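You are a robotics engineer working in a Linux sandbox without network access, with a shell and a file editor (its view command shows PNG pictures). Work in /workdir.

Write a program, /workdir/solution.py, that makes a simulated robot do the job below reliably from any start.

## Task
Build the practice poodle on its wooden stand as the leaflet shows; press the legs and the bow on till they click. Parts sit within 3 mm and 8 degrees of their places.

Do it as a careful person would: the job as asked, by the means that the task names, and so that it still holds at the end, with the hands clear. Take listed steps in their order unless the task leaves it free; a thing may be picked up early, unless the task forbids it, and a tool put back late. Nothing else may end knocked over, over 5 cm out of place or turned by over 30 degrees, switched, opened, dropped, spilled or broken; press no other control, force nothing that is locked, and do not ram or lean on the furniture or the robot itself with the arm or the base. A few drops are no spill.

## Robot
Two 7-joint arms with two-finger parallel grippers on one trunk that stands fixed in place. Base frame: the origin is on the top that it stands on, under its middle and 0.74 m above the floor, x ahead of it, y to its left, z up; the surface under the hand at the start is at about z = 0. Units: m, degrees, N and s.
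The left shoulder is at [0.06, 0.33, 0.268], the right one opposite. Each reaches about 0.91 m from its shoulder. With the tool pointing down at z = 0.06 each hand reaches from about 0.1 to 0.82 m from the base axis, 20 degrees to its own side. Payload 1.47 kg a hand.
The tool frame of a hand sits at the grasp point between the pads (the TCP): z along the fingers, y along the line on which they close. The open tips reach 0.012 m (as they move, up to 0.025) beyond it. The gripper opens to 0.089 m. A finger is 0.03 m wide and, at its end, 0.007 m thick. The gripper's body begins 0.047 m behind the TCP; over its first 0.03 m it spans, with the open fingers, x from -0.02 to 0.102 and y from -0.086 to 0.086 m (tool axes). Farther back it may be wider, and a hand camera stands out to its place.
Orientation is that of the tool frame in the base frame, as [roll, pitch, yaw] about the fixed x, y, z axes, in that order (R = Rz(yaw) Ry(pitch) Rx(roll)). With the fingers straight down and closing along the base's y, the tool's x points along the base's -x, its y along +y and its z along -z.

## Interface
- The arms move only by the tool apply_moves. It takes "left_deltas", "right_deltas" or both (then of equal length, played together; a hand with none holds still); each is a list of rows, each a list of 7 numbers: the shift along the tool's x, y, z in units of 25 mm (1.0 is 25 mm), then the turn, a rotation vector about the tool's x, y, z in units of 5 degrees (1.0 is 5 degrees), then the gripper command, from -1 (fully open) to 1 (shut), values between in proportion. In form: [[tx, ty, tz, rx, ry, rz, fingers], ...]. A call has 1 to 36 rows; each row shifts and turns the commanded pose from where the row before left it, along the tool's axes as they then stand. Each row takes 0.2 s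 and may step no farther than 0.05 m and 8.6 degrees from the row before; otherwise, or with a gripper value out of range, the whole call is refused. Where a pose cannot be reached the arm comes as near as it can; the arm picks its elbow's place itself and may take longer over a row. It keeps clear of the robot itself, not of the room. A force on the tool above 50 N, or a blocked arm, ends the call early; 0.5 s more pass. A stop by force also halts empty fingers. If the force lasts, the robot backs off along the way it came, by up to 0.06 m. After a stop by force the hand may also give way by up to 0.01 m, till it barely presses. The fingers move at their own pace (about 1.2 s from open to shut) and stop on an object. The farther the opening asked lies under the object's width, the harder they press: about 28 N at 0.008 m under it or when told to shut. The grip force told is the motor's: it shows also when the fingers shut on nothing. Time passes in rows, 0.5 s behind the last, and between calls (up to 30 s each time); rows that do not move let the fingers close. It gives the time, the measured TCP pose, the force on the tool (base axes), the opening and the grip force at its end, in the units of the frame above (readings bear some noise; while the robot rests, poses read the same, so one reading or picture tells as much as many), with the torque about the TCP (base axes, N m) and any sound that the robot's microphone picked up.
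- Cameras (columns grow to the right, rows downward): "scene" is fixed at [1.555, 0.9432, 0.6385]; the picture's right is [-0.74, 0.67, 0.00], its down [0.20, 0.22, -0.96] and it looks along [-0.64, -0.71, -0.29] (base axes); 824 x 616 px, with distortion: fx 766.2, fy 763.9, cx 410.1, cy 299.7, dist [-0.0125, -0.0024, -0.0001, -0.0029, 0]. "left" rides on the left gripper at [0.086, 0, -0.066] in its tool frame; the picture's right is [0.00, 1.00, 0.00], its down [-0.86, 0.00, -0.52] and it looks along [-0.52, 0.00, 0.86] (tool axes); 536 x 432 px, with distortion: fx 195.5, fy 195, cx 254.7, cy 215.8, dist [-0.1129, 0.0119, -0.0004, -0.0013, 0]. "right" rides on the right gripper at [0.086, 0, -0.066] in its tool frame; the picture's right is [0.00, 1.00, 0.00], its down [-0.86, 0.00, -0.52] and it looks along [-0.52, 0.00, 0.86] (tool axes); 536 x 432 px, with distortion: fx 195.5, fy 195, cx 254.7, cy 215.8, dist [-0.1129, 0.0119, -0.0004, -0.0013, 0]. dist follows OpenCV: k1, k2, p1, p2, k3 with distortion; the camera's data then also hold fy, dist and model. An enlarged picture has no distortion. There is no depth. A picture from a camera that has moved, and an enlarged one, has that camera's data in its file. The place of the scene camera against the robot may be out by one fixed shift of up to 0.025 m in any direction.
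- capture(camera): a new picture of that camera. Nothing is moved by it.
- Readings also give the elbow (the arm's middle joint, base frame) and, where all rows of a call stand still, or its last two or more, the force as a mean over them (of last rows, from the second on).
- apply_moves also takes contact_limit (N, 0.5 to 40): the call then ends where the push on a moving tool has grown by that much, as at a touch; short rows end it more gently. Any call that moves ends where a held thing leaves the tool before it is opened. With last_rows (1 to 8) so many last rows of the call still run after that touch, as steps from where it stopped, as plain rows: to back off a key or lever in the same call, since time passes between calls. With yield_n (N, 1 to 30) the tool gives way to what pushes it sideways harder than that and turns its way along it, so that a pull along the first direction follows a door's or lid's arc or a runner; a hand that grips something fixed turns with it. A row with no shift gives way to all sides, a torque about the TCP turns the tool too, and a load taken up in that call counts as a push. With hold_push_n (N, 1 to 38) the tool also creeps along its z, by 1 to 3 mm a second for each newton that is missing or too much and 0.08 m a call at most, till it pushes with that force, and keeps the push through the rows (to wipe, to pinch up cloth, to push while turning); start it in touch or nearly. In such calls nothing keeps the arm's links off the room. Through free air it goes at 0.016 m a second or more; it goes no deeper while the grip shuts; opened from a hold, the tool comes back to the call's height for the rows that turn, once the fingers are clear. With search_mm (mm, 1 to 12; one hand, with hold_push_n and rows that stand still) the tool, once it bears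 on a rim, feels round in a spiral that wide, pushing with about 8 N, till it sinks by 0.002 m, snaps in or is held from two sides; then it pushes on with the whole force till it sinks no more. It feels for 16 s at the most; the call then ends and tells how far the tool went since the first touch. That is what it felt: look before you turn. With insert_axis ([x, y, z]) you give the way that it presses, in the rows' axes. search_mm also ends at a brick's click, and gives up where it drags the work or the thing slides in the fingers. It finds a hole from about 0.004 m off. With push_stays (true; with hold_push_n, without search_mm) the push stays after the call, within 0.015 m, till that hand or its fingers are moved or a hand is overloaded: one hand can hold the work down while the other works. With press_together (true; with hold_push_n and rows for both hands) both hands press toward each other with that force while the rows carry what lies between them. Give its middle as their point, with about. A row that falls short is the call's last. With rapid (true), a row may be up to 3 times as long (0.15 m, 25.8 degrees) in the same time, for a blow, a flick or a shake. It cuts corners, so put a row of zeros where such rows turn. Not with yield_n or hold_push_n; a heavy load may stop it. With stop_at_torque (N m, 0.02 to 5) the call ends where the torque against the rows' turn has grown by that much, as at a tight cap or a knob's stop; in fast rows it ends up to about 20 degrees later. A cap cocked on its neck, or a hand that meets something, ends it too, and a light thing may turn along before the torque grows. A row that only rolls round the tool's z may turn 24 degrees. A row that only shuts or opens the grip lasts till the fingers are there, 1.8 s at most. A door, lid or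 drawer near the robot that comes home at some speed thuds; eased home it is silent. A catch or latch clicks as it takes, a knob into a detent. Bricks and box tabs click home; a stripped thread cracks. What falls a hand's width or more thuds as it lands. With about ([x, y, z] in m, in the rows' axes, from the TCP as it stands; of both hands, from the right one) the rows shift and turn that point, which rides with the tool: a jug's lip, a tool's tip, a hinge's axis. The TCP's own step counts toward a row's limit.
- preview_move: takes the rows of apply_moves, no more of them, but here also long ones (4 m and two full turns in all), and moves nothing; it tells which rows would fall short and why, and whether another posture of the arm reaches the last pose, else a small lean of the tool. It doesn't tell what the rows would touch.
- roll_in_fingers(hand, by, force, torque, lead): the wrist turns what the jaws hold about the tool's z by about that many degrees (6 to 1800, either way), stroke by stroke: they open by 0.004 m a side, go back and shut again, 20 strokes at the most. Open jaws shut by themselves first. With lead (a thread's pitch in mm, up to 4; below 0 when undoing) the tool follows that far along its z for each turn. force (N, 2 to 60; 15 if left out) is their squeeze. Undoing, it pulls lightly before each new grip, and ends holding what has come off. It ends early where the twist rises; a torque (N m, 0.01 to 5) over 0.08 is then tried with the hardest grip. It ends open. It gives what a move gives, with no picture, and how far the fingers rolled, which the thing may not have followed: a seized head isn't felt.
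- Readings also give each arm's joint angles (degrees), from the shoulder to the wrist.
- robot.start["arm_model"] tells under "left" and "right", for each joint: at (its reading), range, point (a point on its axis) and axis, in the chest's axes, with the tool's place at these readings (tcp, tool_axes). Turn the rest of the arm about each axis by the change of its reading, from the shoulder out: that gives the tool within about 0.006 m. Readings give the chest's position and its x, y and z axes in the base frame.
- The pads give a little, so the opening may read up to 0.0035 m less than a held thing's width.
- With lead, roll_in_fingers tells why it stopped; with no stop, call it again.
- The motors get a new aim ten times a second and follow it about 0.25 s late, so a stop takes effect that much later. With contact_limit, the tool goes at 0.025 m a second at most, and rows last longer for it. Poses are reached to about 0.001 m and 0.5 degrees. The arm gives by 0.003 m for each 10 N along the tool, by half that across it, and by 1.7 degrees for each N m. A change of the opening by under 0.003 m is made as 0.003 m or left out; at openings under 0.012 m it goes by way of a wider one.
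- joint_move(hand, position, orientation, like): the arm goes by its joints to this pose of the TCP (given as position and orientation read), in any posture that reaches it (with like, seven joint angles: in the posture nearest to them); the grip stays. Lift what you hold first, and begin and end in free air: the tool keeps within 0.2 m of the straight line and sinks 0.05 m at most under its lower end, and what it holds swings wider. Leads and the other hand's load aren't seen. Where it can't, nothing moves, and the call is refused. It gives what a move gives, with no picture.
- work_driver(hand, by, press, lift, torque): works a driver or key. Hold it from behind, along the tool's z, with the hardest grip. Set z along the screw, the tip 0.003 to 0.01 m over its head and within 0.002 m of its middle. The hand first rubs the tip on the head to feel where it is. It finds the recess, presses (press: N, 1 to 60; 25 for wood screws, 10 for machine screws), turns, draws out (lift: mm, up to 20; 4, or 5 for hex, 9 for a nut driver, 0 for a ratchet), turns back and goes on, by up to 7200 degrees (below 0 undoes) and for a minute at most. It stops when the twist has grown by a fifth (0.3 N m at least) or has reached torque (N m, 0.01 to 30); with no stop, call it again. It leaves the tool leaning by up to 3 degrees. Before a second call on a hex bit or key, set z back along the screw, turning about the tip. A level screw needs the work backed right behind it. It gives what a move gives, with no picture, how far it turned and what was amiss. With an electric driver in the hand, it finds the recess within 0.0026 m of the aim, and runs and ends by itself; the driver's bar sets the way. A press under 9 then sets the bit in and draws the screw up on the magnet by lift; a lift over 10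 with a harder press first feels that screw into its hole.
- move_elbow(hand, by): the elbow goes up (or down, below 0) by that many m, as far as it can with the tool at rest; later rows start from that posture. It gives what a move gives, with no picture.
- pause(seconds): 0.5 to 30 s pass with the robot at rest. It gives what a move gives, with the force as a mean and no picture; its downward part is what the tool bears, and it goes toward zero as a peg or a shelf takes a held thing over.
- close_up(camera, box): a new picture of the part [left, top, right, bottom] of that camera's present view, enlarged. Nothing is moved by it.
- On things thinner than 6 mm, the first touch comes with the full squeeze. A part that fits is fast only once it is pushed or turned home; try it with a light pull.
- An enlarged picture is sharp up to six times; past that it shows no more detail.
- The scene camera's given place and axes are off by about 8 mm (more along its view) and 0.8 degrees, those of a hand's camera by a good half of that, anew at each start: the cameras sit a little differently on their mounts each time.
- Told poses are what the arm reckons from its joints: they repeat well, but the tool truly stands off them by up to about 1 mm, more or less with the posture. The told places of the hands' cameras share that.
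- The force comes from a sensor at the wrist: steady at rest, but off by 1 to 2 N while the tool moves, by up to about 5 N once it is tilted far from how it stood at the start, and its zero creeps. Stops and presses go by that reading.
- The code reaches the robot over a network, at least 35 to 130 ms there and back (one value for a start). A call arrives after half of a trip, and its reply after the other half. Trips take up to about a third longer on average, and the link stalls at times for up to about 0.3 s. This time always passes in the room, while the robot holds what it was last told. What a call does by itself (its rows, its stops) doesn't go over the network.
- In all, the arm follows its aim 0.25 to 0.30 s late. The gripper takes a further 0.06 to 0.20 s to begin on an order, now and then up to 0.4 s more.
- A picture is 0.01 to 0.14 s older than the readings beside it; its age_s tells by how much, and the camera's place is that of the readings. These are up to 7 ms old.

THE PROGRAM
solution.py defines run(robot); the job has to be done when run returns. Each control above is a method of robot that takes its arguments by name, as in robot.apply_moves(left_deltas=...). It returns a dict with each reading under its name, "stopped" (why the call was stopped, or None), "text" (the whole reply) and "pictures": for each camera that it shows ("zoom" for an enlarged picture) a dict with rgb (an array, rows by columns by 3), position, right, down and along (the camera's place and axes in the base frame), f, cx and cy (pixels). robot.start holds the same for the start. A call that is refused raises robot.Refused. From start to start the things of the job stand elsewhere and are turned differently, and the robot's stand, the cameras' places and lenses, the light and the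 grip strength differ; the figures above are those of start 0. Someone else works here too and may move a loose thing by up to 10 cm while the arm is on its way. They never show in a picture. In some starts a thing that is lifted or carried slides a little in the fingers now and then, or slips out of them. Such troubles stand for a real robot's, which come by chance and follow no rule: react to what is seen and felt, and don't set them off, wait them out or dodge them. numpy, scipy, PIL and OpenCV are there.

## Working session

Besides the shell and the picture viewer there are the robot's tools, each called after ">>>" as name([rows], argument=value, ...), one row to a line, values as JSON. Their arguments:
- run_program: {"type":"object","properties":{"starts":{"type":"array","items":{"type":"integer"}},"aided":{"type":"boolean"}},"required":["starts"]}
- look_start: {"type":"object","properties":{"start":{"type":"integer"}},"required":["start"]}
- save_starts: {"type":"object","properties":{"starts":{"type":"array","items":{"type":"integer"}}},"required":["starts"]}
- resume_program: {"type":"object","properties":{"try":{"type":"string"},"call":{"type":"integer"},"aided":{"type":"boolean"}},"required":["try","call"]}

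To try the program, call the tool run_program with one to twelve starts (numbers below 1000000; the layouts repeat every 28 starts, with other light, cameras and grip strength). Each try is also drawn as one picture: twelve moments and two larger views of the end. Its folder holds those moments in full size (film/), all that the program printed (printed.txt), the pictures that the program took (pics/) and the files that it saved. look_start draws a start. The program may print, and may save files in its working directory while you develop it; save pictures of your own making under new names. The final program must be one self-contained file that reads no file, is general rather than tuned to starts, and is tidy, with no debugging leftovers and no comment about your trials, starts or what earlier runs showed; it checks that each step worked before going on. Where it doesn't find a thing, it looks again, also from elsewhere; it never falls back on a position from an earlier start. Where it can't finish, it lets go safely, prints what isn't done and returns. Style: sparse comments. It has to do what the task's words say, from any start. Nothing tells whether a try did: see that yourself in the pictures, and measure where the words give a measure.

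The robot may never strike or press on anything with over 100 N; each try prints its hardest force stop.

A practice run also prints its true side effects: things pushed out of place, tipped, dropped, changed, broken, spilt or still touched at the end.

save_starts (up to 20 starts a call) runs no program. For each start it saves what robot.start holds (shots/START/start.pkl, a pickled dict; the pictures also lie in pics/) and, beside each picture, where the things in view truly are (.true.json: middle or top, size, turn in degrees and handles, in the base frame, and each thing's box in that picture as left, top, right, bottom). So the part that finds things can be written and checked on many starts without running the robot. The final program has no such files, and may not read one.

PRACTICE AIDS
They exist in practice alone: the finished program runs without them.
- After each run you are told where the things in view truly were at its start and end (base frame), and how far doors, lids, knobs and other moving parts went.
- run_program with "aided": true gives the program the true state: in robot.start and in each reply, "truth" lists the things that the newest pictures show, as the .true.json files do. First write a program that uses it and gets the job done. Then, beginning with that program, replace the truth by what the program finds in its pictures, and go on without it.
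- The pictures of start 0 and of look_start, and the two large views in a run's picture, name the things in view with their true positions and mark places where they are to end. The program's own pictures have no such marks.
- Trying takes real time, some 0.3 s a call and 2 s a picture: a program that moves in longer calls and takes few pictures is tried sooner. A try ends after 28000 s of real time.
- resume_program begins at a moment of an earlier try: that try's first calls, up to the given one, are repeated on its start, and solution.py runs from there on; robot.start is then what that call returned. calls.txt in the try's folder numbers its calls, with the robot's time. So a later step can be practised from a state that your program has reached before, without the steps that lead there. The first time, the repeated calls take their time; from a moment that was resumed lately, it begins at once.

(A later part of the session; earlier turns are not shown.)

```bash
cd /workdir && cat src/c_vision.py src/d_arm.py
```

```text
# ---------------------------------------------------------------- seeing

INKS = [tuple(255 * ((code >> bit) & 1) for bit in range(4)) for code in (1, 2, 4, 8, 3, 12, 5, 10, 6, 9)]


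def blur(image, sigma):
    return cv2.GaussianBlur(image, (0, 0), sigma)


def above(value, level, softness):
    return np.clip((value - level) / (2 * softness) + 0.5, 0, 1)


def gradients(image):
    gx, gy = (cv2.Sobel(image, cv2.CV_32F, i, 1 - i, scale=0.125) for i in (1, 0))
    ones = np.ones((1, 1 if image.ndim == 2 else image.shape[2]), np.float32)
    return [cv2.transform(m, ones) for m in (gx * gx, gx * gy, gy * gy)]


def edges(image, noise):
    """Edge directions as doubled angles, of about unit length on any clear edge whatever its contrast."""
    xx, xy, yy = gradients(blur(image, 1.0))
    scale = (np.sqrt(xx + yy) + 1e-6) * (1.5 * np.sqrt(blur(xx + yy, 2.5)) + noise)
    return np.dstack([(xx - yy) / scale, 2 * xy / scale])


def summit(a, b, c):
    return float(np.clip(0.5 * (a - c) / min(a - 2 * b + c, -1e-9), -1, 1))


class View:
    """A picture without distortion, with the camera's pose put right by mount and its colours by white."""

    def __init__(self, picture, mount, white):
        self.rgb, self.white = picture["rgb"], white
        self.f, self.centre = picture["f"], np.array([picture["cx"], picture["cy"]])
        u, _, vt = np.linalg.svd(np.array([picture["right"], picture["down"], picture["along"]]).T)
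        self.told = np.array(picture["position"]) * 1000, u @ vt
        self.layers = {}
        self.remount(mount)

    def remount(self, mount):
        position, axes = self.told
        self.eye, self.axes = position + axes @ mount[:3], axes @ rotation(mount[3:])

    def pixel(self, points):
        q = (points - self.eye) @ self.axes
        return q[..., :2] / np.maximum(q[..., 2:], 1.0) * self.f + self.centre

    def shows(self, point, margin=0):
        uv = self.pixel(point)
        return bool((uv > margin).all() and (uv < np.array(self.rgb.shape[1::-1]) - margin).all())

    def onto(self, points, z):
        rays = points - self.eye
        return self.eye + rays * (z - self.eye[2]) / np.minimum(rays[..., 2:], -1.0)

    @cached_property
    def tones(self):
        r, g, b = cv2.split(np.log(self.rgb.astype(np.float32) * np.float32(200 / self.white) + 8))
        return np.dstack([(r + g + b) / 3 - np.float32(np.log(208)), r - g, b - g])

    def colour(self, name):
        light, red, blue = cv2.split(blur(self.tones, 1.0))
        if name == "pink":
            return above(red, 0.2, 0.07) * above(blue - 0.25 * red, 0, 0.05)
        if name == "red":
            return above(red, 0.5, 0.12) * above(0.25 * red - blue, 0, 0.05) * above(blue + 0.3 * red, 0, 0.05)
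        if name == "blue":
            return above(blue, 0.28, 0.07) * above(-red, 0.2, 0.07)
        if name == "tray":
            return above(blue - red, 0.1, 0.05) * above(-light, 0.25, 0.1)
        if name == "wood":
            return above(red - blue, 0.03, 0.06) * above(-light, 0.25, 0.12)
        plain = above(red - blue, -0.1, 0.05) * (1 - self.colour("pink")) * above(-red, -0.5, 0.1)
        if name == "tan":
            return plain * above(red - blue, 0.04, 0.08)
        xx, xy, yy = (blur(t, 2.0) for t in gradients(blur(self.tones[..., 0], 0.8)))
        rough = np.sqrt(np.maximum(xx + yy - np.hypot(xx - yy, 2 * xy), 0) / 2)
        return plain * above(rough, 0.008, 0.004)

    def patch(self, layer, middle, half, grain):
        """The layer as it falls on the level plane through middle, 2 * half + 1 cells of grain mm wide."""
        spread = grain * self.f / max(float((middle - self.eye) @ self.axes[:, 2]), 1.0)
        sigma = round(min(0.4 * spread, 6.0) * 2) / 2 if spread > 1.5 else 0
        if (layer, sigma) not in self.layers:
            image = self.tones if layer == "tones" else self.colour(layer)
            self.layers[layer, sigma] = blur(image, sigma) if sigma else image
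        corner = middle - [half * grain, half * grain, 0] - self.eye
        lens = np.array([[self.f, 0, self.centre[0]], [0, self.f, self.centre[1]], [0, 0, 1]])
        warp = lens @ self.axes.T @ np.c_[[grain, 0, 0], [0, grain, 0], corner]
        border = cv2.BORDER_REPLICATE if layer == "tones" else cv2.BORDER_CONSTANT
        return cv2.warpPerspective(self.layers[layer, sigma], warp, (2 * half + 1,) * 2, borderMode=border,
                                   flags=cv2.INTER_LINEAR | cv2.WARP_INVERSE_MAP)

    def stencil(self, thing, shape, grain):
        """How the shape would look from here: its middle, its edges and its coloured area."""
        side = np.sign(thing.R[:, 2] @ (self.eye - thing.p))
        pieces = [piece for piece in shape if piece.facing in (0, side)]
        clouds = [thing.p + piece.points @ thing.R.T for piece in pieces]
        points = np.vstack(clouds)
        middle = (points.min(0) + points.max(0)) / 2
        half = min(int(np.abs(self.onto(points, middle[2]) - middle).max() / grain) + 8, 500)
        size = 2 * half + 1
        drawing, area = np.zeros((3 * size, 3 * size, 4), np.uint8), np.zeros((3 * size, 3 * size), np.uint8)
        for i, (piece, cloud) in enumerate(zip(pieces, clouds)):
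            cells = (self.onto(cloud, middle[2]) - middle)[:, :2] / grain + half
            hull = cv2.convexHull(np.rint((3 * cells + 1) * 16).astype(np.int32))
            cv2.fillConvexPoly(drawing, hull, INKS[i % len(INKS)], shift=4)
            cv2.fillConvexPoly(area, hull, 255 * piece.coloured, shift=4)
        drawing, area = (np.float32(cv2.resize(m, (size, size), interpolation=cv2.INTER_AREA)) for m in (drawing, area))
        return middle, half, edges(drawing, 3.0), area / 255

    def scores(self, thing, reach, grain, shape=None):
        middle, half, lines, area = self.stencil(thing, shape or thing.kind.shape, grain)
        wide = half + int(np.ceil(reach / grain)) + 1
        seen = edges(self.patch("tones", middle, wide, grain) * np.float32([1, 1.5, 1.5]), 0.012)
        score = cv2.matchTemplate(seen, lines, cv2.TM_CCORR) / (lines ** 2).sum()
        if shape is None:
            around = np.maximum(blur(area, 3.0) - area, 0)
            mask = area / (area.sum() + 1e-6) - around / (around.sum() + 1e-6)
            tint = cv2.matchTemplate(self.patch(thing.kind.colour, middle, wide, grain), mask, cv2.TM_CCORR)
            score = 0.6 * score + 0.4 * tint
        return score

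    def match(self, thing, reach, grain, shape=None):
        """The thing slid level by up to reach to where it fits best; with shape, by those edges alone."""
        score = self.scores(thing, reach, grain, shape)
        _, best, _, (i, j) = cv2.minMaxLoc(score[1:-1, 1:-1])
        cells = [i + summit(*score[j + 1, i:i + 3]), j + summit(*score[j:j + 3, i + 1])]
        shift = (np.array(cells) + 1 - len(score) // 2) * grain
        return replace(thing, p=thing.p + [*shift, 0], score=best)

    def match_yaw(self, thing, step, grain, shape=None):
        """Climbs to the yaw that fits best."""
        def tried(degrees):
            return self.match(thing.turned(degrees * UP), 4 * grain, grain, shape)

        fits = {k: tried(k * step) for k in (-1, 0, 1)}
        for _ in range(8):
            best = max(fits, key=lambda k: fits[k].score)
            missing = {best - 1, best + 1} - set(fits)
            if not missing:
                return tried((best + summit(*(fits[best + k].score for k in (-1, 0, 1)))) * step)
            fits.update({k: tried(k * step) for k in missing})
        return max(fits.values(), key=lambda fit: fit.score)

    def scan(self, model, centre, reach, grain, yaws=(0,), most=6):
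        """The best places within reach of centre for a thing that lies like the model."""
        tall = np.ptp((model.kind.points @ model.R.T)[:, 2])
        tiles = int(np.ceil(reach * tall / (5 * grain * self.eye[2])))
        offsets = (np.arange(tiles) * 2 + 1 - tiles) * reach / tiles
        peaks = []
        for dx, dy, yaw in product(offsets, offsets, yaws):
            guess = model.turned(yaw * UP)
            guess.p = guess.p + at_height(centre - guess.middle, 0) + [dx, dy, 0]
            score = self.scores(guess, reach / tiles, grain)
            for j, i in np.argwhere((score == cv2.dilate(score, np.ones((9, 9)))) & (score > 0.15)):
                shift = np.array([i - len(score) // 2, j - len(score) // 2, 0]) * grain
                peaks.append(replace(guess, p=guess.p + shift, score=float(score[j, i])))
        found = [self.match(peak, 4 * grain, grain) for peak in distinct(peaks, most)]
        if len(yaws) > 1:
            return distinct([self.match_yaw(thing, (yaws[1] - yaws[0]) / 3, grain) for thing in found], most)
        return distinct([self.match(thing, 2 * grain, grain) for thing in found], most)


def distinct(things, most):
    kept = []
    for thing in sorted(things, key=lambda t: -t.score):
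        if len(kept) < most and all(apart(thing.middle, other.middle) > max(thing.kind.radius, 15) for other in kept):
            kept.append(thing)
    return kept


def table_white(view, centre):
    """The colour in which this camera shows the bare table."""
    grid = np.linspace(-200, 200, 60)
    uv = np.rint(view.pixel(centre + np.array(list(product(grid, grid, [0]))))).astype(int)
    uv = uv[((uv >= 0) & (uv < view.rgb.shape[1::-1])).all(1)]
    samples = blur(view.rgb, 1.0)[uv[:, 1], uv[:, 0]].astype(float)
    light = samples.sum(1)
    return np.median(samples[light >= np.percentile(light, 65)], axis=0)


@dataclass
class Tray:
    centre: np.ndarray
    axes: np.ndarray
    half: np.ndarray

    def inset(self, p):
        """How far p lies inside the tray's edge."""
        return (self.half - np.abs((p - self.centre) @ self.axes)[..., :2]).min(-1)

    @property
    def corners(self):
        return self.centre + np.array([(*(self.half * s), 0) for s in product((-1, 1), (-1, 1))]) @ self.axes.T


def find_trays(view, centre, reach, grain):
    half = int(reach / grain)
    mask = np.uint8(view.patch("tray", at_height(centre, 8), half, grain) > 0.5)
    mask = cv2.morphologyEx(mask, cv2.MORPH_CLOSE, np.ones((3, 3)))
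    solid = np.zeros_like(mask)
    cv2.drawContours(solid, cv2.findContours(mask, cv2.RETR_EXTERNAL, cv2.CHAIN_APPROX_SIMPLE)[0], -1, 1, -1)
    disc = cv2.getStructuringElement(cv2.MORPH_ELLIPSE, (int(25 / grain) * 2 + 1,) * 2)
    trays = []
    for outline in cv2.findContours(cv2.morphologyEx(solid, cv2.MORPH_OPEN, disc), cv2.RETR_EXTERNAL,
                                    cv2.CHAIN_APPROX_NONE)[0]:
        middle, size, yaw = cv2.minAreaRect(outline)
        if 200 < min(size) * grain and max(size) * grain < 380:
            yaw = (yaw + 90 * (size[0] < size[1]) + 90) % 180 - 90
            edge = at_height(centre, 0) + np.c_[outline[:, 0] - half, np.zeros(len(outline))] * grain

            def tray(x):
                return Tray(at_height(x, 0), turn("z", x[2]), x[3:])

            guess = np.r_[centre[:2] + (np.array(middle) - half) * grain, yaw, np.sort(size)[::-1] * grain / 2]
            trays.append(tray(least_squares(lambda x: tray(x).inset(edge), guess, loss="cauchy", f_scale=3).x))
    return trays


# ---------------------------------------------------------------- moving

OPEN = 89.0


def fingertip(opening):
    """How far the fingertips reach beyond the TCP at this opening."""
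    return float(np.sqrt(55 ** 2 - (opening / 2 - 9) ** 2)) - 30


def heading_of(R):
    return bearing(R[:, 1]) + 90


class Arm:
    def __init__(self, robot, side):
        start = robot.start
        self.robot, self.side = robot, side
        self.model = start["arm_model"][side]
        self.chest, self.chest_axes = np.array(start["chest position"]) * 1000, np.array(start["chest axes"]).T
        self.shoulder = self.chest + self.chest_axes @ self.model["point"][0] * 1000
        self.heard = ""
        self.read(start)
        self.aim, self.opening = (self.p, self.R), OPEN
        self.mount, self.white = np.zeros(6), np.full(3, 200.0)
        picture = start["pictures"][side]
        self.lens = {key: picture[key] for key in ("f", "fy", "cx", "cy", "dist")}
        self.frame = np.array(picture["rgb"].shape[1::-1], float)
        view = View(picture, self.mount, self.white)
        self.camera, self.camera_axes = self.R.T @ (view.eye - self.p), self.R.T @ view.axes

    def read(self, reply):
        def reading(name):
            return np.array(reply[f"{self.side}_{name}"], float)

        self.p, self.width = reading("position") * 1000, float(reading("width")) * 1000
        self.R = Rotation.from_euler("xyz", reading("orientation"), degrees=True).as_matrix()
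        self.force, self.joints, self.stopped = reading("force"), reading("joint angles"), reply["stopped"]
        self.heard += str(reply.get("heard") or "")

    def forward(self, joints):
        R, t, axes, points = self.chest_axes, self.chest, [], []
        for axis, point, angle in zip(self.model["axis"], np.array(self.model["point"]) * 1000,
                                      joints - self.model["at"]):
            axes.append(R @ axis)
            points.append(R @ point + t)
            R = R @ rotation(np.array(axis) * angle)
            t = points[-1] - R @ point
        return R @ self.model["tcp"] * 1000 + t, R @ np.array(self.model["tool_axes"]).T, np.array(axes), points

    def posture(self, p, R):
        """Joint angles that reach the pose with the elbow up and room to spare, or None.

        Where the right upper arm leans back, it is tucked inward, away from the wall and what hangs there.
        """
        low, high = np.array(self.model["range"], float).T + np.outer([1, -1], [5, 5, 5, 3, 5, 5, 12])
        low[3] = 30
        joints = np.array([self.azimuth(p) * self.model["axis"][0][2], 10, 0, 90, 0, 80, 0], float)
        for _ in range(60):
            tcp, axes_now, axes, points = self.forward(joints)
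            tuck = np.clip((5 - joints[1]) / 20, 0, 1) * (self.side == "right")
            swivel = np.array([-tuck, 0, 1 - tuck, 0, 0, 0, 0])
            error = np.r_[p - tcp, 300 * np.radians(rotvec(R @ axes_now.T)), 20 * np.radians(20 * tuck - swivel @ joints)]
            if np.linalg.norm(error) < 0.5:
                return joints
            J = np.vstack([np.cross(axes, tcp - points).T, 300 * axes.T, 20 * swivel])
            step = np.degrees(np.linalg.solve(J.T @ J + 10 * np.eye(7), J.T @ error))
            joints = np.clip(wrap(joints + step * min(1, 20 / np.abs(step).max())), low, high)
        return None

    def azimuth(self, p):
        return bearing(p - self.shoulder)

    def row(self, shift=(0, 0, 0), twist=(0, 0, 0)):
        return [float(v) for v in (*np.divide(shift, 25), *np.divide(twist, 5), 1 - 2 * self.opening / OPEN)]

    def rows(self, p, R, step, ease):
        """Rows from the present aim to the pose, turning the way round that the wrist allows."""
        p0, R0 = self.aim
        spin = (wrap(heading_of(R) - self.azimuth(p)) - wrap(heading_of(R0) - self.azimuth(p0))
                + wrap(self.azimuth(p) - self.azimuth(p0)))
        if abs(wrap(spin)) < 10:
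            spin = wrap(spin)
        rest = rotvec((turn("z", spin) @ R0).T @ R)
        count = int(np.ceil(max(np.linalg.norm(p - p0) / step, (abs(spin) + np.linalg.norm(rest)) / 8.3, 0.1)))
        shares = np.r_[0.3, 0.65, np.ones(count - 1), 0.6, 0.25] if ease and count > 1 else np.ones(count)
        rows = []
        for t in np.cumsum(shares) / shares.sum():
            here, axes = self.aim
            self.aim = p0 + t * (p - p0), turn("z", t * spin) @ R0 @ rotation(t * rest)
            rows.append(self.row(axes.T @ (self.aim[0] - here), rotvec(axes.T @ self.aim[1])))
        return rows

    def play(self, rows, **options):
        """True if all rows ran."""
        for first in range(0, len(rows), 36):
            self.read(self.robot.apply_moves(**{f"{self.side}_deltas": rows[first:first + 36]}, **options))
            if self.stopped or "hold_push_n" in options:
                self.aim = self.p, self.R
            if self.stopped:
                return False
        return True

    def move(self, *way, step=40):
        """Moves through free air along positions or (position, axes) pairs."""
        rows = []
        for stop in way:
            p, R = stop if isinstance(stop, tuple) else (stop, self.aim[1])
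            rows += self.rows(p, R, step, ease=True)
        if not self.play(rows) or np.linalg.norm(self.p - self.aim[0]) > 6:
            self.aim = self.p, self.R
            raise Failed(f"the {self.side} arm fell short: {self.stopped}")

    def feel(self, p, step, limit):
        """Moves toward p till something is touched; True if nothing was."""
        return self.play(self.rows(p, self.aim[1], step, ease=False), contact_limit=limit)

    def press(self, force, rows, **options):
        self.play([self.row()] * rows, hold_push_n=force, insert_axis=(-UP @ self.R).tolist(), **options)

    def swing(self, p, R):
        """Goes by the joints, high above the work, into the plain posture for the pose."""
        joints = self.posture(p, R)
        if joints is None:
            raise Failed(f"out of the {self.side} arm's reach")
        self.read(self.robot.joint_move(hand=self.side, position=(p / 1000).tolist(), like=joints.tolist(),
                                        orientation=Rotation.from_matrix(R).as_euler("xyz", degrees=True).tolist()))
        self.aim = (self.p, self.R) if self.stopped else (p, R)

    def grip(self, opening):
        self.opening = float(np.clip(opening, 0, OPEN))
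        self.play([self.row()])

    def look(self, target=None, radius=0.0):
        """An enlarged picture of all within radius of the target, or the whole view."""
        low, high = np.zeros(2), self.frame
        if target is not None:
            points = target + circles([(radius, 0), (0.7 * radius, 0.4 * radius), (0.7 * radius, -0.4 * radius)])
            eye = self.camera + self.camera_axes @ self.mount[:3]
            q = ((points - self.p) @ self.R - eye) @ self.camera_axes @ rotation(self.mount[3:])
            flat = q[:, :2] / np.maximum(q[:, 2:], 1.0)
            r2 = np.minimum((flat ** 2).sum(1, keepdims=True), 4.0)
            flat *= 1 + self.lens["dist"][0] * r2 + self.lens["dist"][1] * r2 ** 2
            uv = np.clip(flat * [self.lens["f"], self.lens["fy"]] + [self.lens["cx"], self.lens["cy"]], 0, self.frame)
            size = self.frame * max((np.ptp(uv, axis=0) / self.frame).max(), 1 / 6)
            low = np.clip((uv.min(0) + uv.max(0) - size) / 2, 0, self.frame - size)
            high = np.minimum(low + size, self.frame)
        reply = self.robot.close_up(camera=self.side, box=[*low.tolist(), *high.tolist()])
        return View(reply["pictures"]["zoom"], self.mount, self.white)
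```

```bash
cd /workdir && cat src/e_plan.py src/f_build.py src/z_run.py
```

```text
# ---------------------------------------------------------------- planning

@lru_cache(maxsize=None)
def hand_points(opening):
    """The outside of the hand in the tool frame."""
    def box(xs, ys, zs, spacing):
        return skin(np.array(list(product(xs, ys, zs)), float), spacing)

    gap, tip = opening / 2, fingertip(opening)
    link = [(gap + 4, tip - 42), (gap + 15, tip - 42), (54 + 0.39 * opening, -37 - 0.3 * opening), (30, -70)]
    finger = np.vstack([box((-15, 15), (gap, gap + 6.5), (tip, tip - 41), 4),
                        box((-8, 8), (gap + 6.5, gap + 13.5), (tip - 9, tip - 41), 4),
                        skin(np.array([(x, y, z) for y, z in link for x in (-12, 12)], float), 8)])
    return np.vstack([finger, finger * [1, -1, 1], box((-27, 27), (-53, 53), (-47, -90), 10),
                      box((78, 108), (-15, 15), (-62, -95), 10), box((-57, 45), (-50, 50), (-85, -290), 25)])


@dataclass
class Hold:
    """A part's pose in the tool frame."""
    kind: Kind
    p: np.ndarray
    R: np.ndarray

    @classmethod
    def of(cls, thing, p, R):
        return cls(thing.kind, R.T @ (thing.p - p), R.T @ thing.R)

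    def thing(self, p, R):
        return Thing(self.kind, p + R @ self.p, R @ self.R)

    def tool(self, p, R):
        """The tool's pose that brings the part to the given one."""
        axes = R @ self.R.T
        return p - axes @ self.p, axes


class Room:
    """What the hand must keep clear of."""

    def __init__(self, points):
        self.points, self.tree = points, KDTree(points)

    def clearance(self, p, R, opening):
        return float(min(self.tree.query(p + hand_points(round(opening)) @ R.T, distance_upper_bound=15)[0].min(), 15))

    def height(self, a, b, reach):
        """The highest point within reach of the level way from a to b."""
        way, offsets = (b - a)[:2], self.points[:, :2] - a[:2]
        along = np.clip(offsets @ way / (way @ way + 1e-9), 0, 1)
        near = np.linalg.norm(offsets - along[:, None] * way, axis=1) < reach
        return float(self.points[near, 2].max(initial=0))


def grasps(thing):
    """Tool poses that take the thing, each with a penalty."""
    kind = thing.kind
    spot, floor, offsets = thing.p, thing.p[2], [0]
    headings = thing.yaw + np.array({"body": [180], "head": range(0, 360, 90)}.get(kind.name, range(0, 360, 15)))
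    if kind.name == "body":
        spot = thing.point(8, 0, 0)
    if kind.name == "ear":
        offsets = [-6, 6]
    if kind.name == "bow":
        spot, floor, headings, offsets = thing.point(0, 0, 10), floor - 6.7, [bearing(thing.R[:, 2])], [-6]
    for heading, lean, offset in product(headings, (0, 12, -12, 24, -24, 36, -36), offsets):
        R = tool_axes(heading, lean)
        if kind.name == "collar":
            offset = -8 * np.sign(lean)
        p = at_height(spot, floor + kind.tip + 6) - R @ [offset, 0, fingertip(kind.width) - 6]
        corner = p[2] + R[2, 2] * fingertip(kind.width) - 15 * abs(R[2, 0])
        yield p + max(floor + min(kind.tip, 4) - corner, 0) * UP, R, abs(lean) / 3


# ---------------------------------------------------------------- building

class Builder:
    def __init__(self, robot):
        self.robot = robot
        self.arms = {side: Arm(robot, side) for side in ("left", "right")}
        self.stand, self.trays, self.loose, self.done = None, {}, [], 0
        self.hold = None

    def floor(self, p):
        return TRAY_FLOOR if any(tray.inset(p) > 0 for tray in self.trays.values()) else 0.0

    def room(self, without=None):
        things = [thing for thing in self.loose if thing is not without] + [self.stand]
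        things += [Thing(step.kind, self.stand.point(*step.seat), self.stand.R) for step in STEPS[:self.done]]
        clouds = [thing.p + thing.kind.points @ thing.R.T for thing in things]
        for tray in self.trays.values():
            edge = np.linspace(-1, 1, 90)
            outline = np.array([*product(edge, (-1, 1)), *product((-1, 1), edge)])
            for inset in (1, 6):
                clouds.append(tray.centre + np.c_[outline * (tray.half - inset), np.full(360, 9)] @ tray.axes.T)
        return Room(np.vstack(clouds))

    def park(self, arm):
        arm.swing(at_height(arm.shoulder + [420, 0, 0], 420), tool_axes(0, 10))

    def find_stand(self, view):
        if self.stand is not None:
            seen = view.match_yaw(view.match(self.stand, 15, 2.0, STAND[:1]), 0.7, 1.2, STAND[:1])
            mark(view, [seen])
            if seen.score > 0.4:
                self.stand = seen
                return True
        centre = np.array([480.0, 0, 0]) if self.stand is None else self.stand.p
        for seen in view.scan(Thing(KINDS["stand"], np.zeros(3)), centre, 250, 4, range(0, 180, 10), 1):
            mark(view, [seen])
            if seen.score > 0.45:
                facing = 100 if self.stand is None else self.stand.yaw
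                self.stand = seen if abs(wrap(seen.yaw - facing)) < 90 else seen.turned(180 * UP)
                return True
        return False

    def calibrate(self, arm):
        """Finds how the hand's camera sits on its mount, from the stand's pins seen from several sides."""
        sights = []
        centre, azimuth = self.stand.p, arm.azimuth(self.stand.p)
        for heading, lean, back, z in ((0, 0, 86, 190), (-110, 0, 0, 130), (0, 0, 0, 130), (110, 0, 0, 130),
                                       (60, -20, 0, 110)):
            R = tool_axes(azimuth + heading, lean)
            arm.swing(at_height(centre - back * toward(azimuth + heading), z), R)
            view = arm.look(self.stand.point(0, 0, 30), 72)
            pins = view.match_yaw(view.match(self.stand, 18, 0.8, STAND[1:]), 1.0, 0.6, STAND[1:])
            mark(view, [pins])
            for k, (x, y) in enumerate(LEG_PLACES):
                seen = view.match(view.match(pins, 4, 0.4, pin(4, 18, 38, x, y)), 1, 0.2, pin(4, 28, 38, x, y))
                if seen.score > 0.3 and view.shows(seen.point(x, y, 38), 15):
                    sights.append((view, k, view.pixel(seen.point(x, y, 38))))

        def misses(x):
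            tops = x[6:].reshape(4, 3)
            errors = [[10 * (tops[:, 2].mean() - 38)]]
            for view, k, uv in sights:
                view.remount(x[:6])
                errors.append((view.pixel(tops[k]) - uv) / view.f * np.linalg.norm(view.eye - tops[k]))
            return np.concatenate(errors)

        guess = np.concatenate([arm.mount] + [self.stand.point(x, y, 38) for x, y in LEG_PLACES])
        fit = least_squares(misses, guess, loss="soft_l1", f_scale=0.3)
        dbg("cal", arm.side, len(sights), np.abs(fit.fun).mean(), np.abs(fit.fun).max(), fit.x)
        if len(sights) < 15 or np.percentile(np.abs(fit.fun), 90) > 0.6:
            return False
        arm.mount, tops = fit.x[:6], fit.x[6:].reshape(4, 3)
        self.stand = replace(self.stand, p=at_height(tops.mean(0), 0), R=turn("z", bearing([1, -1, 1, -1] @ tops)))
        return True

    def get_ready(self, arm):
        for _ in range(3):
            self.park(arm)
            view = arm.look()
            view.white = arm.white = table_white(view, np.array([420.0, 0.3 * arm.shoulder[1], 0]))
            if self.find_stand(view) and self.calibrate(arm):
                view.remount(arm.mount)
                trays = [tray for tray in find_trays(view, self.stand.p, 600, 3)
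                         if (tray.centre - self.stand.p)[1] * arm.shoulder[1] > 0]
                if trays:
                    self.trays[arm.side] = trays[0]
                    return
        raise Failed("the stand or a tray was not found")

    def look_over(self, arm, centre, radius):
        azimuth, nearest = arm.azimuth(centre), 490 if arm.side == "right" else 320
        eye = at_height(arm.shoulder + toward(azimuth) * np.clip(apart(centre, arm.shoulder), nearest, 560), 500)
        R = tool_axes(azimuth, 10)
        arm.swing(eye - R @ arm.camera, R)
        return arm.look(centre, radius)

    def recognise(self, view, thing):
        kind = thing.kind
        thing = replace(thing, p=at_height(thing.p, self.floor(thing.middle) + 6.7 * (kind.name == "bow")))
        thing = view.match(thing, 5, kind.grain)
        sharp = view.match(thing, 2, 0.7, kind.mark).score if kind.mark else 1
        mark(view, [thing], "sharp %.2f" % sharp)
        return thing if thing.score > (0.5 if kind.mark else 0.62) and sharp > 0.25 else None

    def take_stock(self, arm):
        tray = self.trays[arm.side]
        centre = tray.centre + tray.axes[:, 1] * (30 if arm.side == "left" else 0)
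        view = self.look_over(arm, centre, 230)
        wanted = [step.kind for step in STEPS[self.done:] if step.kind.side == arm.side]
        found = [self.recognise(view, thing) for thing in self.loose if thing.kind.side == arm.side]
        found = [thing for thing in found if thing]
        if len(found) < len(wanted):
            for seen in find_trays(view, tray.centre, 260, 1.5):
                self.trays[arm.side] = seen
            for kind in sorted(dict.fromkeys(wanted), key=lambda k: k.mark is None):
                missing = wanted.count(kind) - sum(thing.kind is kind for thing in found)
                model = Thing(kind, 10.7 * UP, turn("y", 90)) if kind.name == "bow" else Thing(kind, TRAY_FLOOR * UP)
                yaws = (0,) if kind.round else range(0, 360, 15)
                for thing in view.scan(model, centre, 250, kind.grain, yaws) if missing else []:
                    if missing and all(apart(thing.middle, other.middle) > 18 for other in found):
                        thing = self.recognise(view, thing)
                        if thing:
                            found.append(thing)
                            missing -= 1
        self.loose = [thing for thing in self.loose if thing.kind.side != arm.side] + found

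    def measure(self, arm, thing):
        kind = thing.kind
        view = arm.look(thing.middle, max(kind.radius, kind.height / 3) + 15)
        seen = view.match(thing, 8, 0.9)
        if not kind.round:
            seen = view.match_yaw(seen, 2, 0.9)
        mark(view, [seen])
        if seen.score < 0.4:
            raise Failed(f"the {kind.name} is no longer where it was")
        if kind.mark:
            seen = view.match(seen, 2, 0.25, kind.mark)
            if not kind.round:
                seen = view.match_yaw(seen, 0.5, 0.3, kind.mark)
            mark(view, [seen])
        return seen

    def placing(self, arm, step, hold):
        """The best turn of the part on the poodle for this hold, or None."""
        room, options = self.room(), []
        for yaw in range(0, 360, 15) if step.kind.round else (0, 180) if step.kind.name == "bow" else (0,):
            lie = self.stand.R @ turn("z", yaw - (heading_of(hold.R.T) if step.kind.round else 0))
            p, R = hold.tool(self.stand.point(*step.seat), lie)
            twist = abs(wrap(heading_of(R) - arm.azimuth(p)))
            options.append((min(room.clearance(p, R, step.kind.width + 8), 8) - twist / 50, p, R, lie))
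        for merit, p, R, lie in sorted(options, key=lambda option: -option[0]):
            if all(arm.posture(p + z * UP, R) is not None for z in (0, 120)):
                dbg("placing", merit, heading_of(R), room.clearance(p, R, step.kind.width + 8))
                return self.stand.R.T @ lie
        return None

    def choose_grasp(self, arm, step, thing, room):
        options = []
        opening = thing.kind.width + 12
        for p, R, penalty in grasps(thing):
            twist = abs(wrap(heading_of(R) - arm.azimuth(p)))
            options.append((min(room.clearance(p, R, opening), 10) - twist / 50 - penalty, p, R))
        for merit, p, R in sorted(options, key=lambda option: -option[0]):
            hold = Hold.of(thing, p, R)
            if all(arm.posture(p + z * UP, R) is not None for z in (0, 110)) and self.placing(arm, step, hold) is not None:
                dbg("grasp", merit, heading_of(R), room.clearance(p, R, opening))
                return hold, opening
        raise Failed(f"the {thing.kind.name} is out of reach")

    def pick(self, arm, step):
        kind = step.kind
        self.take_stock(arm)
        choice = [thing for thing in self.loose if thing.kind is kind]
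        if not choice:
            raise Failed(f"no {kind.name} in sight")
        known = min(choice, key=lambda thing: apart(thing.p, self.stand.p))
        room = self.room(without=known)
        hold, arm.opening = self.choose_grasp(arm, step, known, room)
        p, R = hold.tool(known.p, known.R)
        top = known.p[2] + (kind.points @ known.R[2]).max()
        aside = known.middle - R @ arm.camera
        z = max(room.height(aside, p, 60), top) + 70
        arm.swing(at_height(aside, z), R)
        thing = self.measure(arm, known)
        p, R = hold.tool(thing.p, thing.R)
        arm.move((at_height(p, z - 25), R), at_height(p, top + 34), step=30)
        self.confirm(arm, thing)
        if not arm.feel(p, 5, 5):
            raise Failed(f"something is in the way to the {kind.name}")
        self.confirm(arm, thing)
        arm.grip(kind.width - 10)
        self.loose.remove(known)
        self.hold = Hold.of(thing, arm.p, arm.R)
        dbg("hold", self.hold.p, arm.width)
        self.hold.p[1] = 0
        if not arm.opening + 2 < arm.width < kind.width + 4:
            raise Failed(f"the {kind.name} was not gripped")
        self.in_hand(arm)

    def confirm(self, arm, thing):
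        view = arm.look(thing.middle, max(thing.kind.radius, thing.kind.height / 2) + 15)
        seen = view.match(thing, 10, 0.9)
        mark(view, [seen], "confirm %s" % (arm.R.T @ (seen.p - thing.p)))
        if seen.score < 0.25 or apart(seen.p, thing.p) > 4:
            raise Failed(f"the {thing.kind.name} has moved")

    def in_hand(self, arm):
        thing = self.hold.thing(arm.p, arm.R)
        view = arm.look(thing.middle, max(thing.kind.radius, thing.kind.height / 2) + 15)
        mark(view, [thing])

    def find_peg(self, arm, step):
        x, y, _ = step.seat
        wide = step.kind.name == "body"
        view = arm.look(self.stand.point(x, y, step.top - 5), 70 if wide else 25)
        seen = view.match(view.match(self.stand, 8, 0.5, step.peg), 1, 0.2, step.peg)
        mark(view, [seen], "peg")
        return seen

    def mount(self, arm, step):
        hold, room = self.hold, self.room()
        lie = self.placing(arm, step, hold)
        rise = step.top - step.seat[2]
        p, R = hold.tool(self.stand.point(*step.seat), self.stand.R @ lie)
        aside = self.stand.point(*step.seat) - R @ arm.camera
        hang = arm.p[2] - hold.thing(arm.p, arm.R).p[2]
        z = max(room.height(arm.p, aside, 70 + step.kind.radius) + hang + 20, p[2] + rise + 45)
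        if step.kind.name == "bow":
            arm.move(at_height(arm.p, 400), step=25)
            arm.swing(at_height(p, 400), R)
        else:
            arm.move(at_height(arm.p, z), (at_height(aside, z), R), step=25)
        self.find_stand(arm.look(self.stand.p, 140))
        base = self.find_peg(arm, step)
        p, R = hold.tool(base.point(*step.seat), base.R @ lie)
        arm.move((at_height(p, arm.aim[0][2]), R), p + (rise + 15 + 1.1 * min(step.kind.radius, 30)) * UP, step=25)
        other = self.find_peg(arm, step)
        dbg("pegdiff", R.T @ (other.p - base.p))
        self.in_hand(arm)
        arm.move(p + (rise + 2) * UP, step=12)
        dbg("landing", arm.p - p - (rise + 2) * UP)
        arm.heard = ""
        for _ in range(5):
            arm.feel(p - 3 * UP, 3 if rise < 25 else 5, 6)
            if arm.p[2] - p[2] < 2.5:
                break
        dbg("inserted", arm.p - p, arm.force)
        if step.clicks:
            arm.press(38, 8)
            dbg("pressed", arm.p - p, arm.force, arm.heard)
        arm.grip(step.kind.width + 9)
        self.hold = None
        self.done += 1
        arm.move(at_height(arm.p, max(self.room().height(p, p, 150) + 50, arm.p[2] + 50)), step=25)
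        seat = Thing(step.kind, base.point(*step.seat), base.R @ lie)
        view = arm.look(seat.middle, max(step.kind.radius, step.kind.height / 2) + 15)
        seen = view.match(seat, 8, 0.9)
        mark(view, [seen], "check %s" % (seen.p - seat.p))

    def build(self):
        for arm in self.arms.values():
            self.park(arm)
        for arm in self.arms.values():
            self.get_ready(arm)
            self.take_stock(arm)
            self.park(arm)
        self.carry_on()

    def carry_on(self):
        for step in STEPS[self.done:]:
            arm = self.arms[step.kind.side]
            snap(self)
            dbg("STEP", self.done, step.kind.name)
            for _ in range(3):
                try:
                    self.pick(arm, step)
                    break
                except Failed as trouble:
                    dbg("TROUBLE", trouble)
                    print(trouble)
                    arm.grip(step.kind.width + 12)
                    arm.move(at_height(arm.p, 220))
            else:
                return
            self.mount(arm, step)
            if step.kind.name in ("tail pompom", "bow"):
                self.park(arm)


def run(robot):
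    Builder(robot).build()
```

```bash
cd /workdir && cat dev/debug.py dev/build.py dev/ed.py dev/lib.py; ls runs; ls runs/013_start0; tail -40 runs/013_start0/log.txt
```

```text
# ---- DEBUG
import pickle as _pk, time as _tm, inspect as _in, traceback as _tb
np.set_printoptions(precision=1,suppress=True,linewidth=200)
_LOG=[]; _OUT=open('log.txt','w'); _N=[0,0.0]
def dbg(*a):
    print('[%d %.0f]'%tuple(_N),*[round(float(x),2) if isinstance(x,(float,np.floating)) else x for x in a],file=_OUT,flush=True)
class _Spy:
    def __init__(s,r): s._r=r; s.start=r.start; s.Refused=r.Refused; s.last=None
    def __getattr__(s,n):
        if n.startswith('_'): raise AttributeError(n)
        f=getattr(s._r,n)
        def g(**k):
            _N[0]+=1
            try: r=f(**k)
            except Exception as e:
                dbg('REFUSED',n,e,{a:b for a,b in k.items() if 'deltas' not in a}); raise
            s.last=r; _N[1]=r.get('clock',_N[1])
            if n in('apply_moves','joint_move','pause'):
                h=k.get('hand') or ('left' if 'left_deltas' in k else 'right')
                ex={a:b for a,b in r.items() if not a.startswith(('left_','right_','chest','left joints','right joints','hardest','stops so')) and a not in('clock','text','pictures','truth') and b}
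                dbg('   ',h[0],n[:5],len(k.get(h+'_deltas',[])),{a:b for a,b in k.items() if 'deltas' not in a} if n=='apply_moves' else '',np.array(r[h+'_position'])*1000,r[h+'_orientation'],'F',r[h+'_force'],'w',r[h+'_width']*1000,r[h+'_grasp_force'],[int(x) for x in r[h+'_joint angles']],ex or '')
            return r
        return g
_look=Arm.look
def _look2(self,target=None,radius=0.0):
    v=_look(self,target,radius); r=self.robot.last; z=dict(r['pictures']['zoom'])
    z.update(tag='/'.join(f.function for f in _in.stack(0)[1:3]),h=self.side,p=self.p,R=self.R,mount=self.mount,white=self.white,target=target,radius=radius,call=_N[0],truth=r.get('truth'),width=self.width,marks=[])
    v.n=len(_LOG); _LOG.append(z); dbg('  pic',v.n,z['tag']); return v
Arm.look=_look2
def mark(v,things,txt=''):
    if v.n<len(_LOG): _LOG[v.n]['marks']+=[(t.kind.name,t.p,t.R,t.score) for t in things]
    dbg('  seen',v.n,txt,*['| %s %s %.1f s%.2f'%(t.kind.name,t.p,t.yaw,t.score) for t in things])
def snap(b):
    T=lambda t:(t.kind.name,t.p,t.R)
    d=dict(arms={h:{k:v for k,v in a.__dict__.items() if k not in('robot','heard')} for h,a in b.arms.items()},stand=T(b.stand),loose=[T(t) for t in b.loose],trays={k:t.__dict__ for k,t in b.trays.items()},done=b.done,call=_N[0])
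    _pk.dump(d,open('snap%d.pkl'%b.done,'wb'))
_run=run
def run(robot):
    t=_tm.time()
    try: _run(_Spy(robot))
    except Exception: print(_tb.format_exc()[-900:]); dbg(_tb.format_exc())
    finally:
        _pk.dump(_LOG,open('log.pkl','wb')); print('real',round(_tm.time()-t),'cpu',round(_tm.process_time()),'calls',_N,'pics',len(_LOG))
import glob,sys,re,base64,pickle
src=''.join(open(f).read() for f in sorted(glob.glob('/workdir/src/[a-z]_*.py')))
if 'final' in sys.argv:
    src=re.sub(r'(?m)^ *(dbg|mark|snap)\(.*\n','',src)
else:
    for a in sys.argv[1:]:
        if a.endswith('.pkl'):
            raw=open(a,'rb').read(); print('resume at call',pickle.loads(raw)['call'])
            src+='''
def restore(robot):
    import base64
    d=_pk.loads(base64.b64decode(%r)); b=Builder.__new__(Builder); T=lambda t:Thing(KINDS[t[0]],t[1],t[2])
    init=Arm.__init__
    def fake(a,r,side): a.__dict__.update(d['arms'][side]); a.robot=r; a.heard=''
    Arm.__init__=fake; b.__init__(robot)
    b.stand=T(d['stand']); b.loose=[T(t) for t in d['loose']]; b.trays={k:Tray(**t) for k,t in d['trays'].items()}; b.done=d['done']; _N[0]=d['call']
    return b
def run(robot): restore(robot).carry_on()
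'''%base64.b64encode(raw)
        if a.endswith('.py'): src+='\n'+open(a).read()
    src+=open('/workdir/dev/debug.py').read()
open('/workdir/solution.py','w').write(src); compile(src,'s','exec'); print(len(src.splitlines()),'lines')
import re
class F:
    def __init__(s,n):
        import glob; s.f=glob.glob(f'/workdir/src/{n}_*.py')[0] if len(n)==1 else n; s.s=open(s.f).read()
    def __enter__(s): return s
    def __exit__(s,*a):
        if a[0] is None: compile(s.s,s.f,'exec'); open(s.f,'w').write(s.s)
    def sub(s,a,b):
        assert s.s.count(a)==1,(s.s.count(a),a); s.s=s.s.replace(a,b)
    def fn(s,name,new):
        m=list(re.finditer(r'(?m)^( *)(def|class) %s\b'%name,s.s)); assert len(m)==1,(name,len(m)); m=m[0]
        e=re.compile(r'(?m)\n+(?=^ {0,%d}\S|\Z)'%len(m.group(1))).search(s.s,m.end())
        if new.strip(): s.s=s.s[:m.start()]+new.strip('\n')+s.s[e.start():]
        else: s.s=s.s[:m.start()]+s.s[e.end():]
import glob,pickle,json,sys,time
for f in sorted(glob.glob('/workdir/src/[a-y]_*.py')): exec(compile(open(f).read(),f,'exec'))
np.set_printoptions(precision=2,suppress=True,linewidth=200)
def hcat(ims,name='/workdir/v/a.png'):
    ims=[np.dstack([np.uint8(np.clip(m,0,1)*255)]*3) if m.ndim==2 else m for m in ims]
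    H=max(m.shape[0] for m in ims)
    o=np.hstack([np.pad(m,((0,H-m.shape[0]),(0,4),(0,0))) for m in ims])
    if name: cv2.imwrite(name,o[...,::-1])
    return o
def vcat(ims,name='/workdir/v/a.png'):
    W=max(m.shape[1] for m in ims)
    o=np.vstack([np.pad(m,((0,4),(0,W-m.shape[1]),(0,0))) for m in ims])
    if name: cv2.imwrite(name,o[...,::-1])
    return o
def sheet(ims,cols=3,scale=1,name='/workdir/v/a.png'):
    if scale!=1: ims=[cv2.resize(m,None,fx=scale,fy=scale,interpolation=cv2.INTER_AREA) for m in ims]
    vcat([hcat(ims[k:k+cols],None) for k in range(0,len(ims),cols)],name)
def over(v,things,shape=None,txt='',im=None,label=True):
    im=np.ascontiguousarray(v.rgb.copy()) if im is None else im
    for t in things:
        side=np.sign(t.R[:,2]@(v.eye-t.p))
        for pc in shape or t.kind.shape:
            if pc.facing in (0,side):
                h=cv2.convexHull(np.rint(np.clip(v.pixel(t.p+pc.points@t.R.T),-1e4,1e4)*16).astype(np.int32)); cv2.polylines(im,[h],True,(0,255,0),1,cv2.LINE_AA,4)
        if label: cv2.putText(im,'%s %.2f'%(t.kind.name[:7],t.score),tuple(int(x) for x in v.pixel(t.middle)),0,0.45,(255,255,0),1,cv2.LINE_AA)
    cv2.putText(im,txt,(3,16),0,0.55,(0,0,0),3,cv2.LINE_AA);cv2.putText(im,txt,(3,16),0,0.55,(255,255,0),1,cv2.LINE_AA)
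    return im
003_start4
004_start4
005_start4
006_start7
007_start7
008_start6
009_start14
009_start6
010_start0
010_start14
010_start21
010_start30
010_start37
011_start0
011_start7
012_start0
013_start0
013_start7
calls.txt
film
film.png
log.pkl
log.txt
pics
printed.txt
snap0.pkl
solution.py
[42 58] placing 7.94 45.38 15.0
[43 63]     r apply 21 {} [462.4  27.7 194.7] [179.9, -0.1, 45.4] F [0.1, -0.1, -0.1] w 16.1 24.2 [30, 14, 12, 104, -3, 61, -1] 
[44 63]   pic 19 mount/carry_on
[44 63]   seen 19  | stand [544.   42.1   0. ] 90.3 s0.87
[45 63]   pic 20 find_peg/mount
[45 63]   seen 20 peg | stand [544.4  41.3   0. ] 90.3 s0.83
[46 66]     r apply 13 {} [523.9  88.3 141.8] [179.9, -0.1, 45.4] F [0.1, 0.3, 0.2] w 16.1 24.1 [33, 35, 11, 83, -7, 62, 1] 
[47 66]   pic 21 find_peg/mount
[47 66]   seen 21 peg | stand [544.4  41.4   0. ] 90.3 s0.71
[47 66] pegdiff [ 0.1 -0.1 -0. ]
[48 66]   pic 22 in_hand/mount
[48 66]   seen 22  | leg [524.4  88.6  67.2] 30.4 s0.00
[49 68]     r apply 6 {} [523.5  88.5 113.7] [179.9, -0.1, 45.4] F [0.3, 0.2, 0.1] w 16.1 23.5 [33, 36, 11, 85, -7, 58, 1] 
[49 68] landing [-0.1 -0.4 -0.9]
[50 71]     r apply 9 {'contact_limit': 6} [523.6  88.9  93.7] [179.9, -0.1, 45.4] F [-0.1, 0.1, 0.8] w 16.1 23.0 [33, 38, 11, 86, -8, 56, 1] {'stopped': "stopped in row 9 (right hand): the force on the tool changed by as much as was asked; the commanded pose now lies on the row's line, as far along as the tool got", 'stopped in row 9 (right hand)': "the force on the tool changed by as much as was asked; the commanded pose now lies on the row's line, as far along as the tool got"}
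[50 71] inserted [-0.  -0.   1.1] [-0.1  0.1  0.8]
[51 73]     r apply 8 {'hold_push_n': 38, 'insert_axis': [-0.001745328365898309, -0.0017453257076118802, 0.9999969538288952]} [527.6  93.3  75.8] [179.8, -1.1, 45.4] F [-3.6, -3.1, 24.3] w 16.1 24.1 [33, 40, 10, 86, -8, 53, 1] {'heard': 'snap'}
[51 73] pressed [  4.    4.4 -16.8] [-3.6 -3.1 24.3] snap
[52 75]     r apply 1 {} [527.4  93.2  75.8] [179.9, -1.1, 45.4] F [0.1, 0.1, 0.1] w 24.7 0.1 [33, 40, 10, 86, -8, 53, 1] 
[53 77]     r apply 7 {} [524.6  89.2 146.1] [179.8, 0.1, 45.4] F [0.2, 0.1, 0.1] w 24.7 0.1 [33, 35, 11, 82, -7, 63, 1] 
[53 77] Traceback (most recent call last):
  File "solution.py", line 1028, in run
    try: _run(_Spy(robot))
         ~~~~^^^^^^^^^^^^^
  File "solution.py", line 987, in run
    Builder(robot).build()
    ~~~~~~~~~~~~~~~~~~~~^^
  File "solution.py", line 963, in build
    self.carry_on()
    ~~~~~~~~~~~~~^^
  File "solution.py", line 981, in carry_on
    self.mount(arm, step)
    ~~~~~~~~~~^^^^^^^^^^^
  File "solution.py", line 950, in mount
    arm.move(at_height(arm.p, max(self.room().height(p, p, 150) + 50, arm.p[2] + 50)), step=25)
    ~~~~~~~~^^^^^^^^^^^^^^^^^^^^^^^^^^^^^^^^^^^^^^^^^^^^^^^^^^^^^^^^^^^^^^^^^^^^^^^^^^^^^^^^^^^
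  File "solution.py", line 583, in move
    raise Failed(f"the {self.side} arm fell short: {self.stopped}")
<run_path>.Failed: the right arm fell short: None
```

```bash
cd /workdir && tail -22 runs/013_start7/log.txt | cut -c1-330 | head -12; tail -8 runs/013_start0/calls.txt | cut -c1-400; grep -n "hold_push" -r runs/*/log.txt runs/*/printed.txt | cut -c1-400 | head -20; cat runs/013_start0/printed.txt | tail -20 | cut -c1-300
```

```text
[52 79]     r apply 1 {} [468.3 143.6  78.3] [179.9, -0.9, 45.9] F [0.0, 0.1, 0.4] w 24.8 0.0 [40, 39, 11, 87, -8, 53, 8] 
[53 81]     r apply 7 {} [465.6 140.9 146.1] [179.9, 0.0, 45.9] F [-0.1, -0.3, 0.5] w 24.8 0.2 [40, 34, 12, 83, -7, 62, 7] 
[53 81] Traceback (most recent call last):
  File "solution.py", line 1028, in run
    try: _run(_Spy(robot))
         ~~~~^^^^^^^^^^^^^
  File "solution.py", line 987, in run
    Builder(robot).build()
    ~~~~~~~~~~~~~~~~~~~~^^
  File "solution.py", line 963, in build
    self.carry_on()
    ~~~~~~~~~~~~~^^
46 66.4 s apply_moves
47 66.5 s close_up
48 66.6 s close_up
49 68.5 s apply_moves
50 71.2 s apply_moves
51 73.3 s apply_moves
52 75.2 s apply_moves
53 77.2 s apply_moves
runs/013_start0/log.txt:115:[51 73]     r apply 8 {'hold_push_n': 38, 'insert_axis': [-0.001745328365898309, -0.0017453257076118802, 0.9999969538288952]} [527.6  93.3  75.8] [179.8, -1.1, 45.4] F [-3.6, -3.1, 24.3] w 16.1 24.1 [33, 40, 10, 86, -8, 53, 1] {'heard': 'snap'}
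runs/013_start7/log.txt:115:[51 78]     r apply 8 {'hold_push_n': 38, 'insert_axis': [0.0, -0.001745328365898323, 0.9999984769132877]} [468.3 143.7  78.4] [179.9, -0.9, 45.9] F [-3.6, -4.6, 25.5] w 16.1 23.5 [40, 39, 11, 87, -8, 53, 8] {'heard': 'snap'}
  File "solution.py", line 1028, in run
    try: _run(_Spy(robot))
         ~~~~^^^^^^^^^^^^^
  File "solution.py", line 987, in run
    Builder(robot).build()
    ~~~~~~~~~~~~~~~~~~~~^^
  File "solution.py", line 963, in build
    self.carry_on()
    ~~~~~~~~~~~~~^^
  File "solution.py", line 981, in carry_on
    self.mount(arm, step)
    ~~~~~~~~~~^^^^^^^^^^^
  File "solution.py", line 950, in mount
    arm.move(at_height(arm.p, max(self.room().height(p, p, 150) + 50, arm.p[2] + 50)), step=25)
    ~~~~~~~~^^^^^^^^^^^^^^^^^^^^^^^^^^^^^^^^^^^^^^^^^^^^^^^^^^^^^^^^^^^^^^^^^^^^^^^^^^^^^^^^^^^
  File "solution.py", line 583, in move
    raise Failed(f"the {self.side} arm fell short: {self.stopped}")
<run_path>.Failed: the right arm fell short: None

real 96 cpu 7 calls [53, 77.2] pics 23
```

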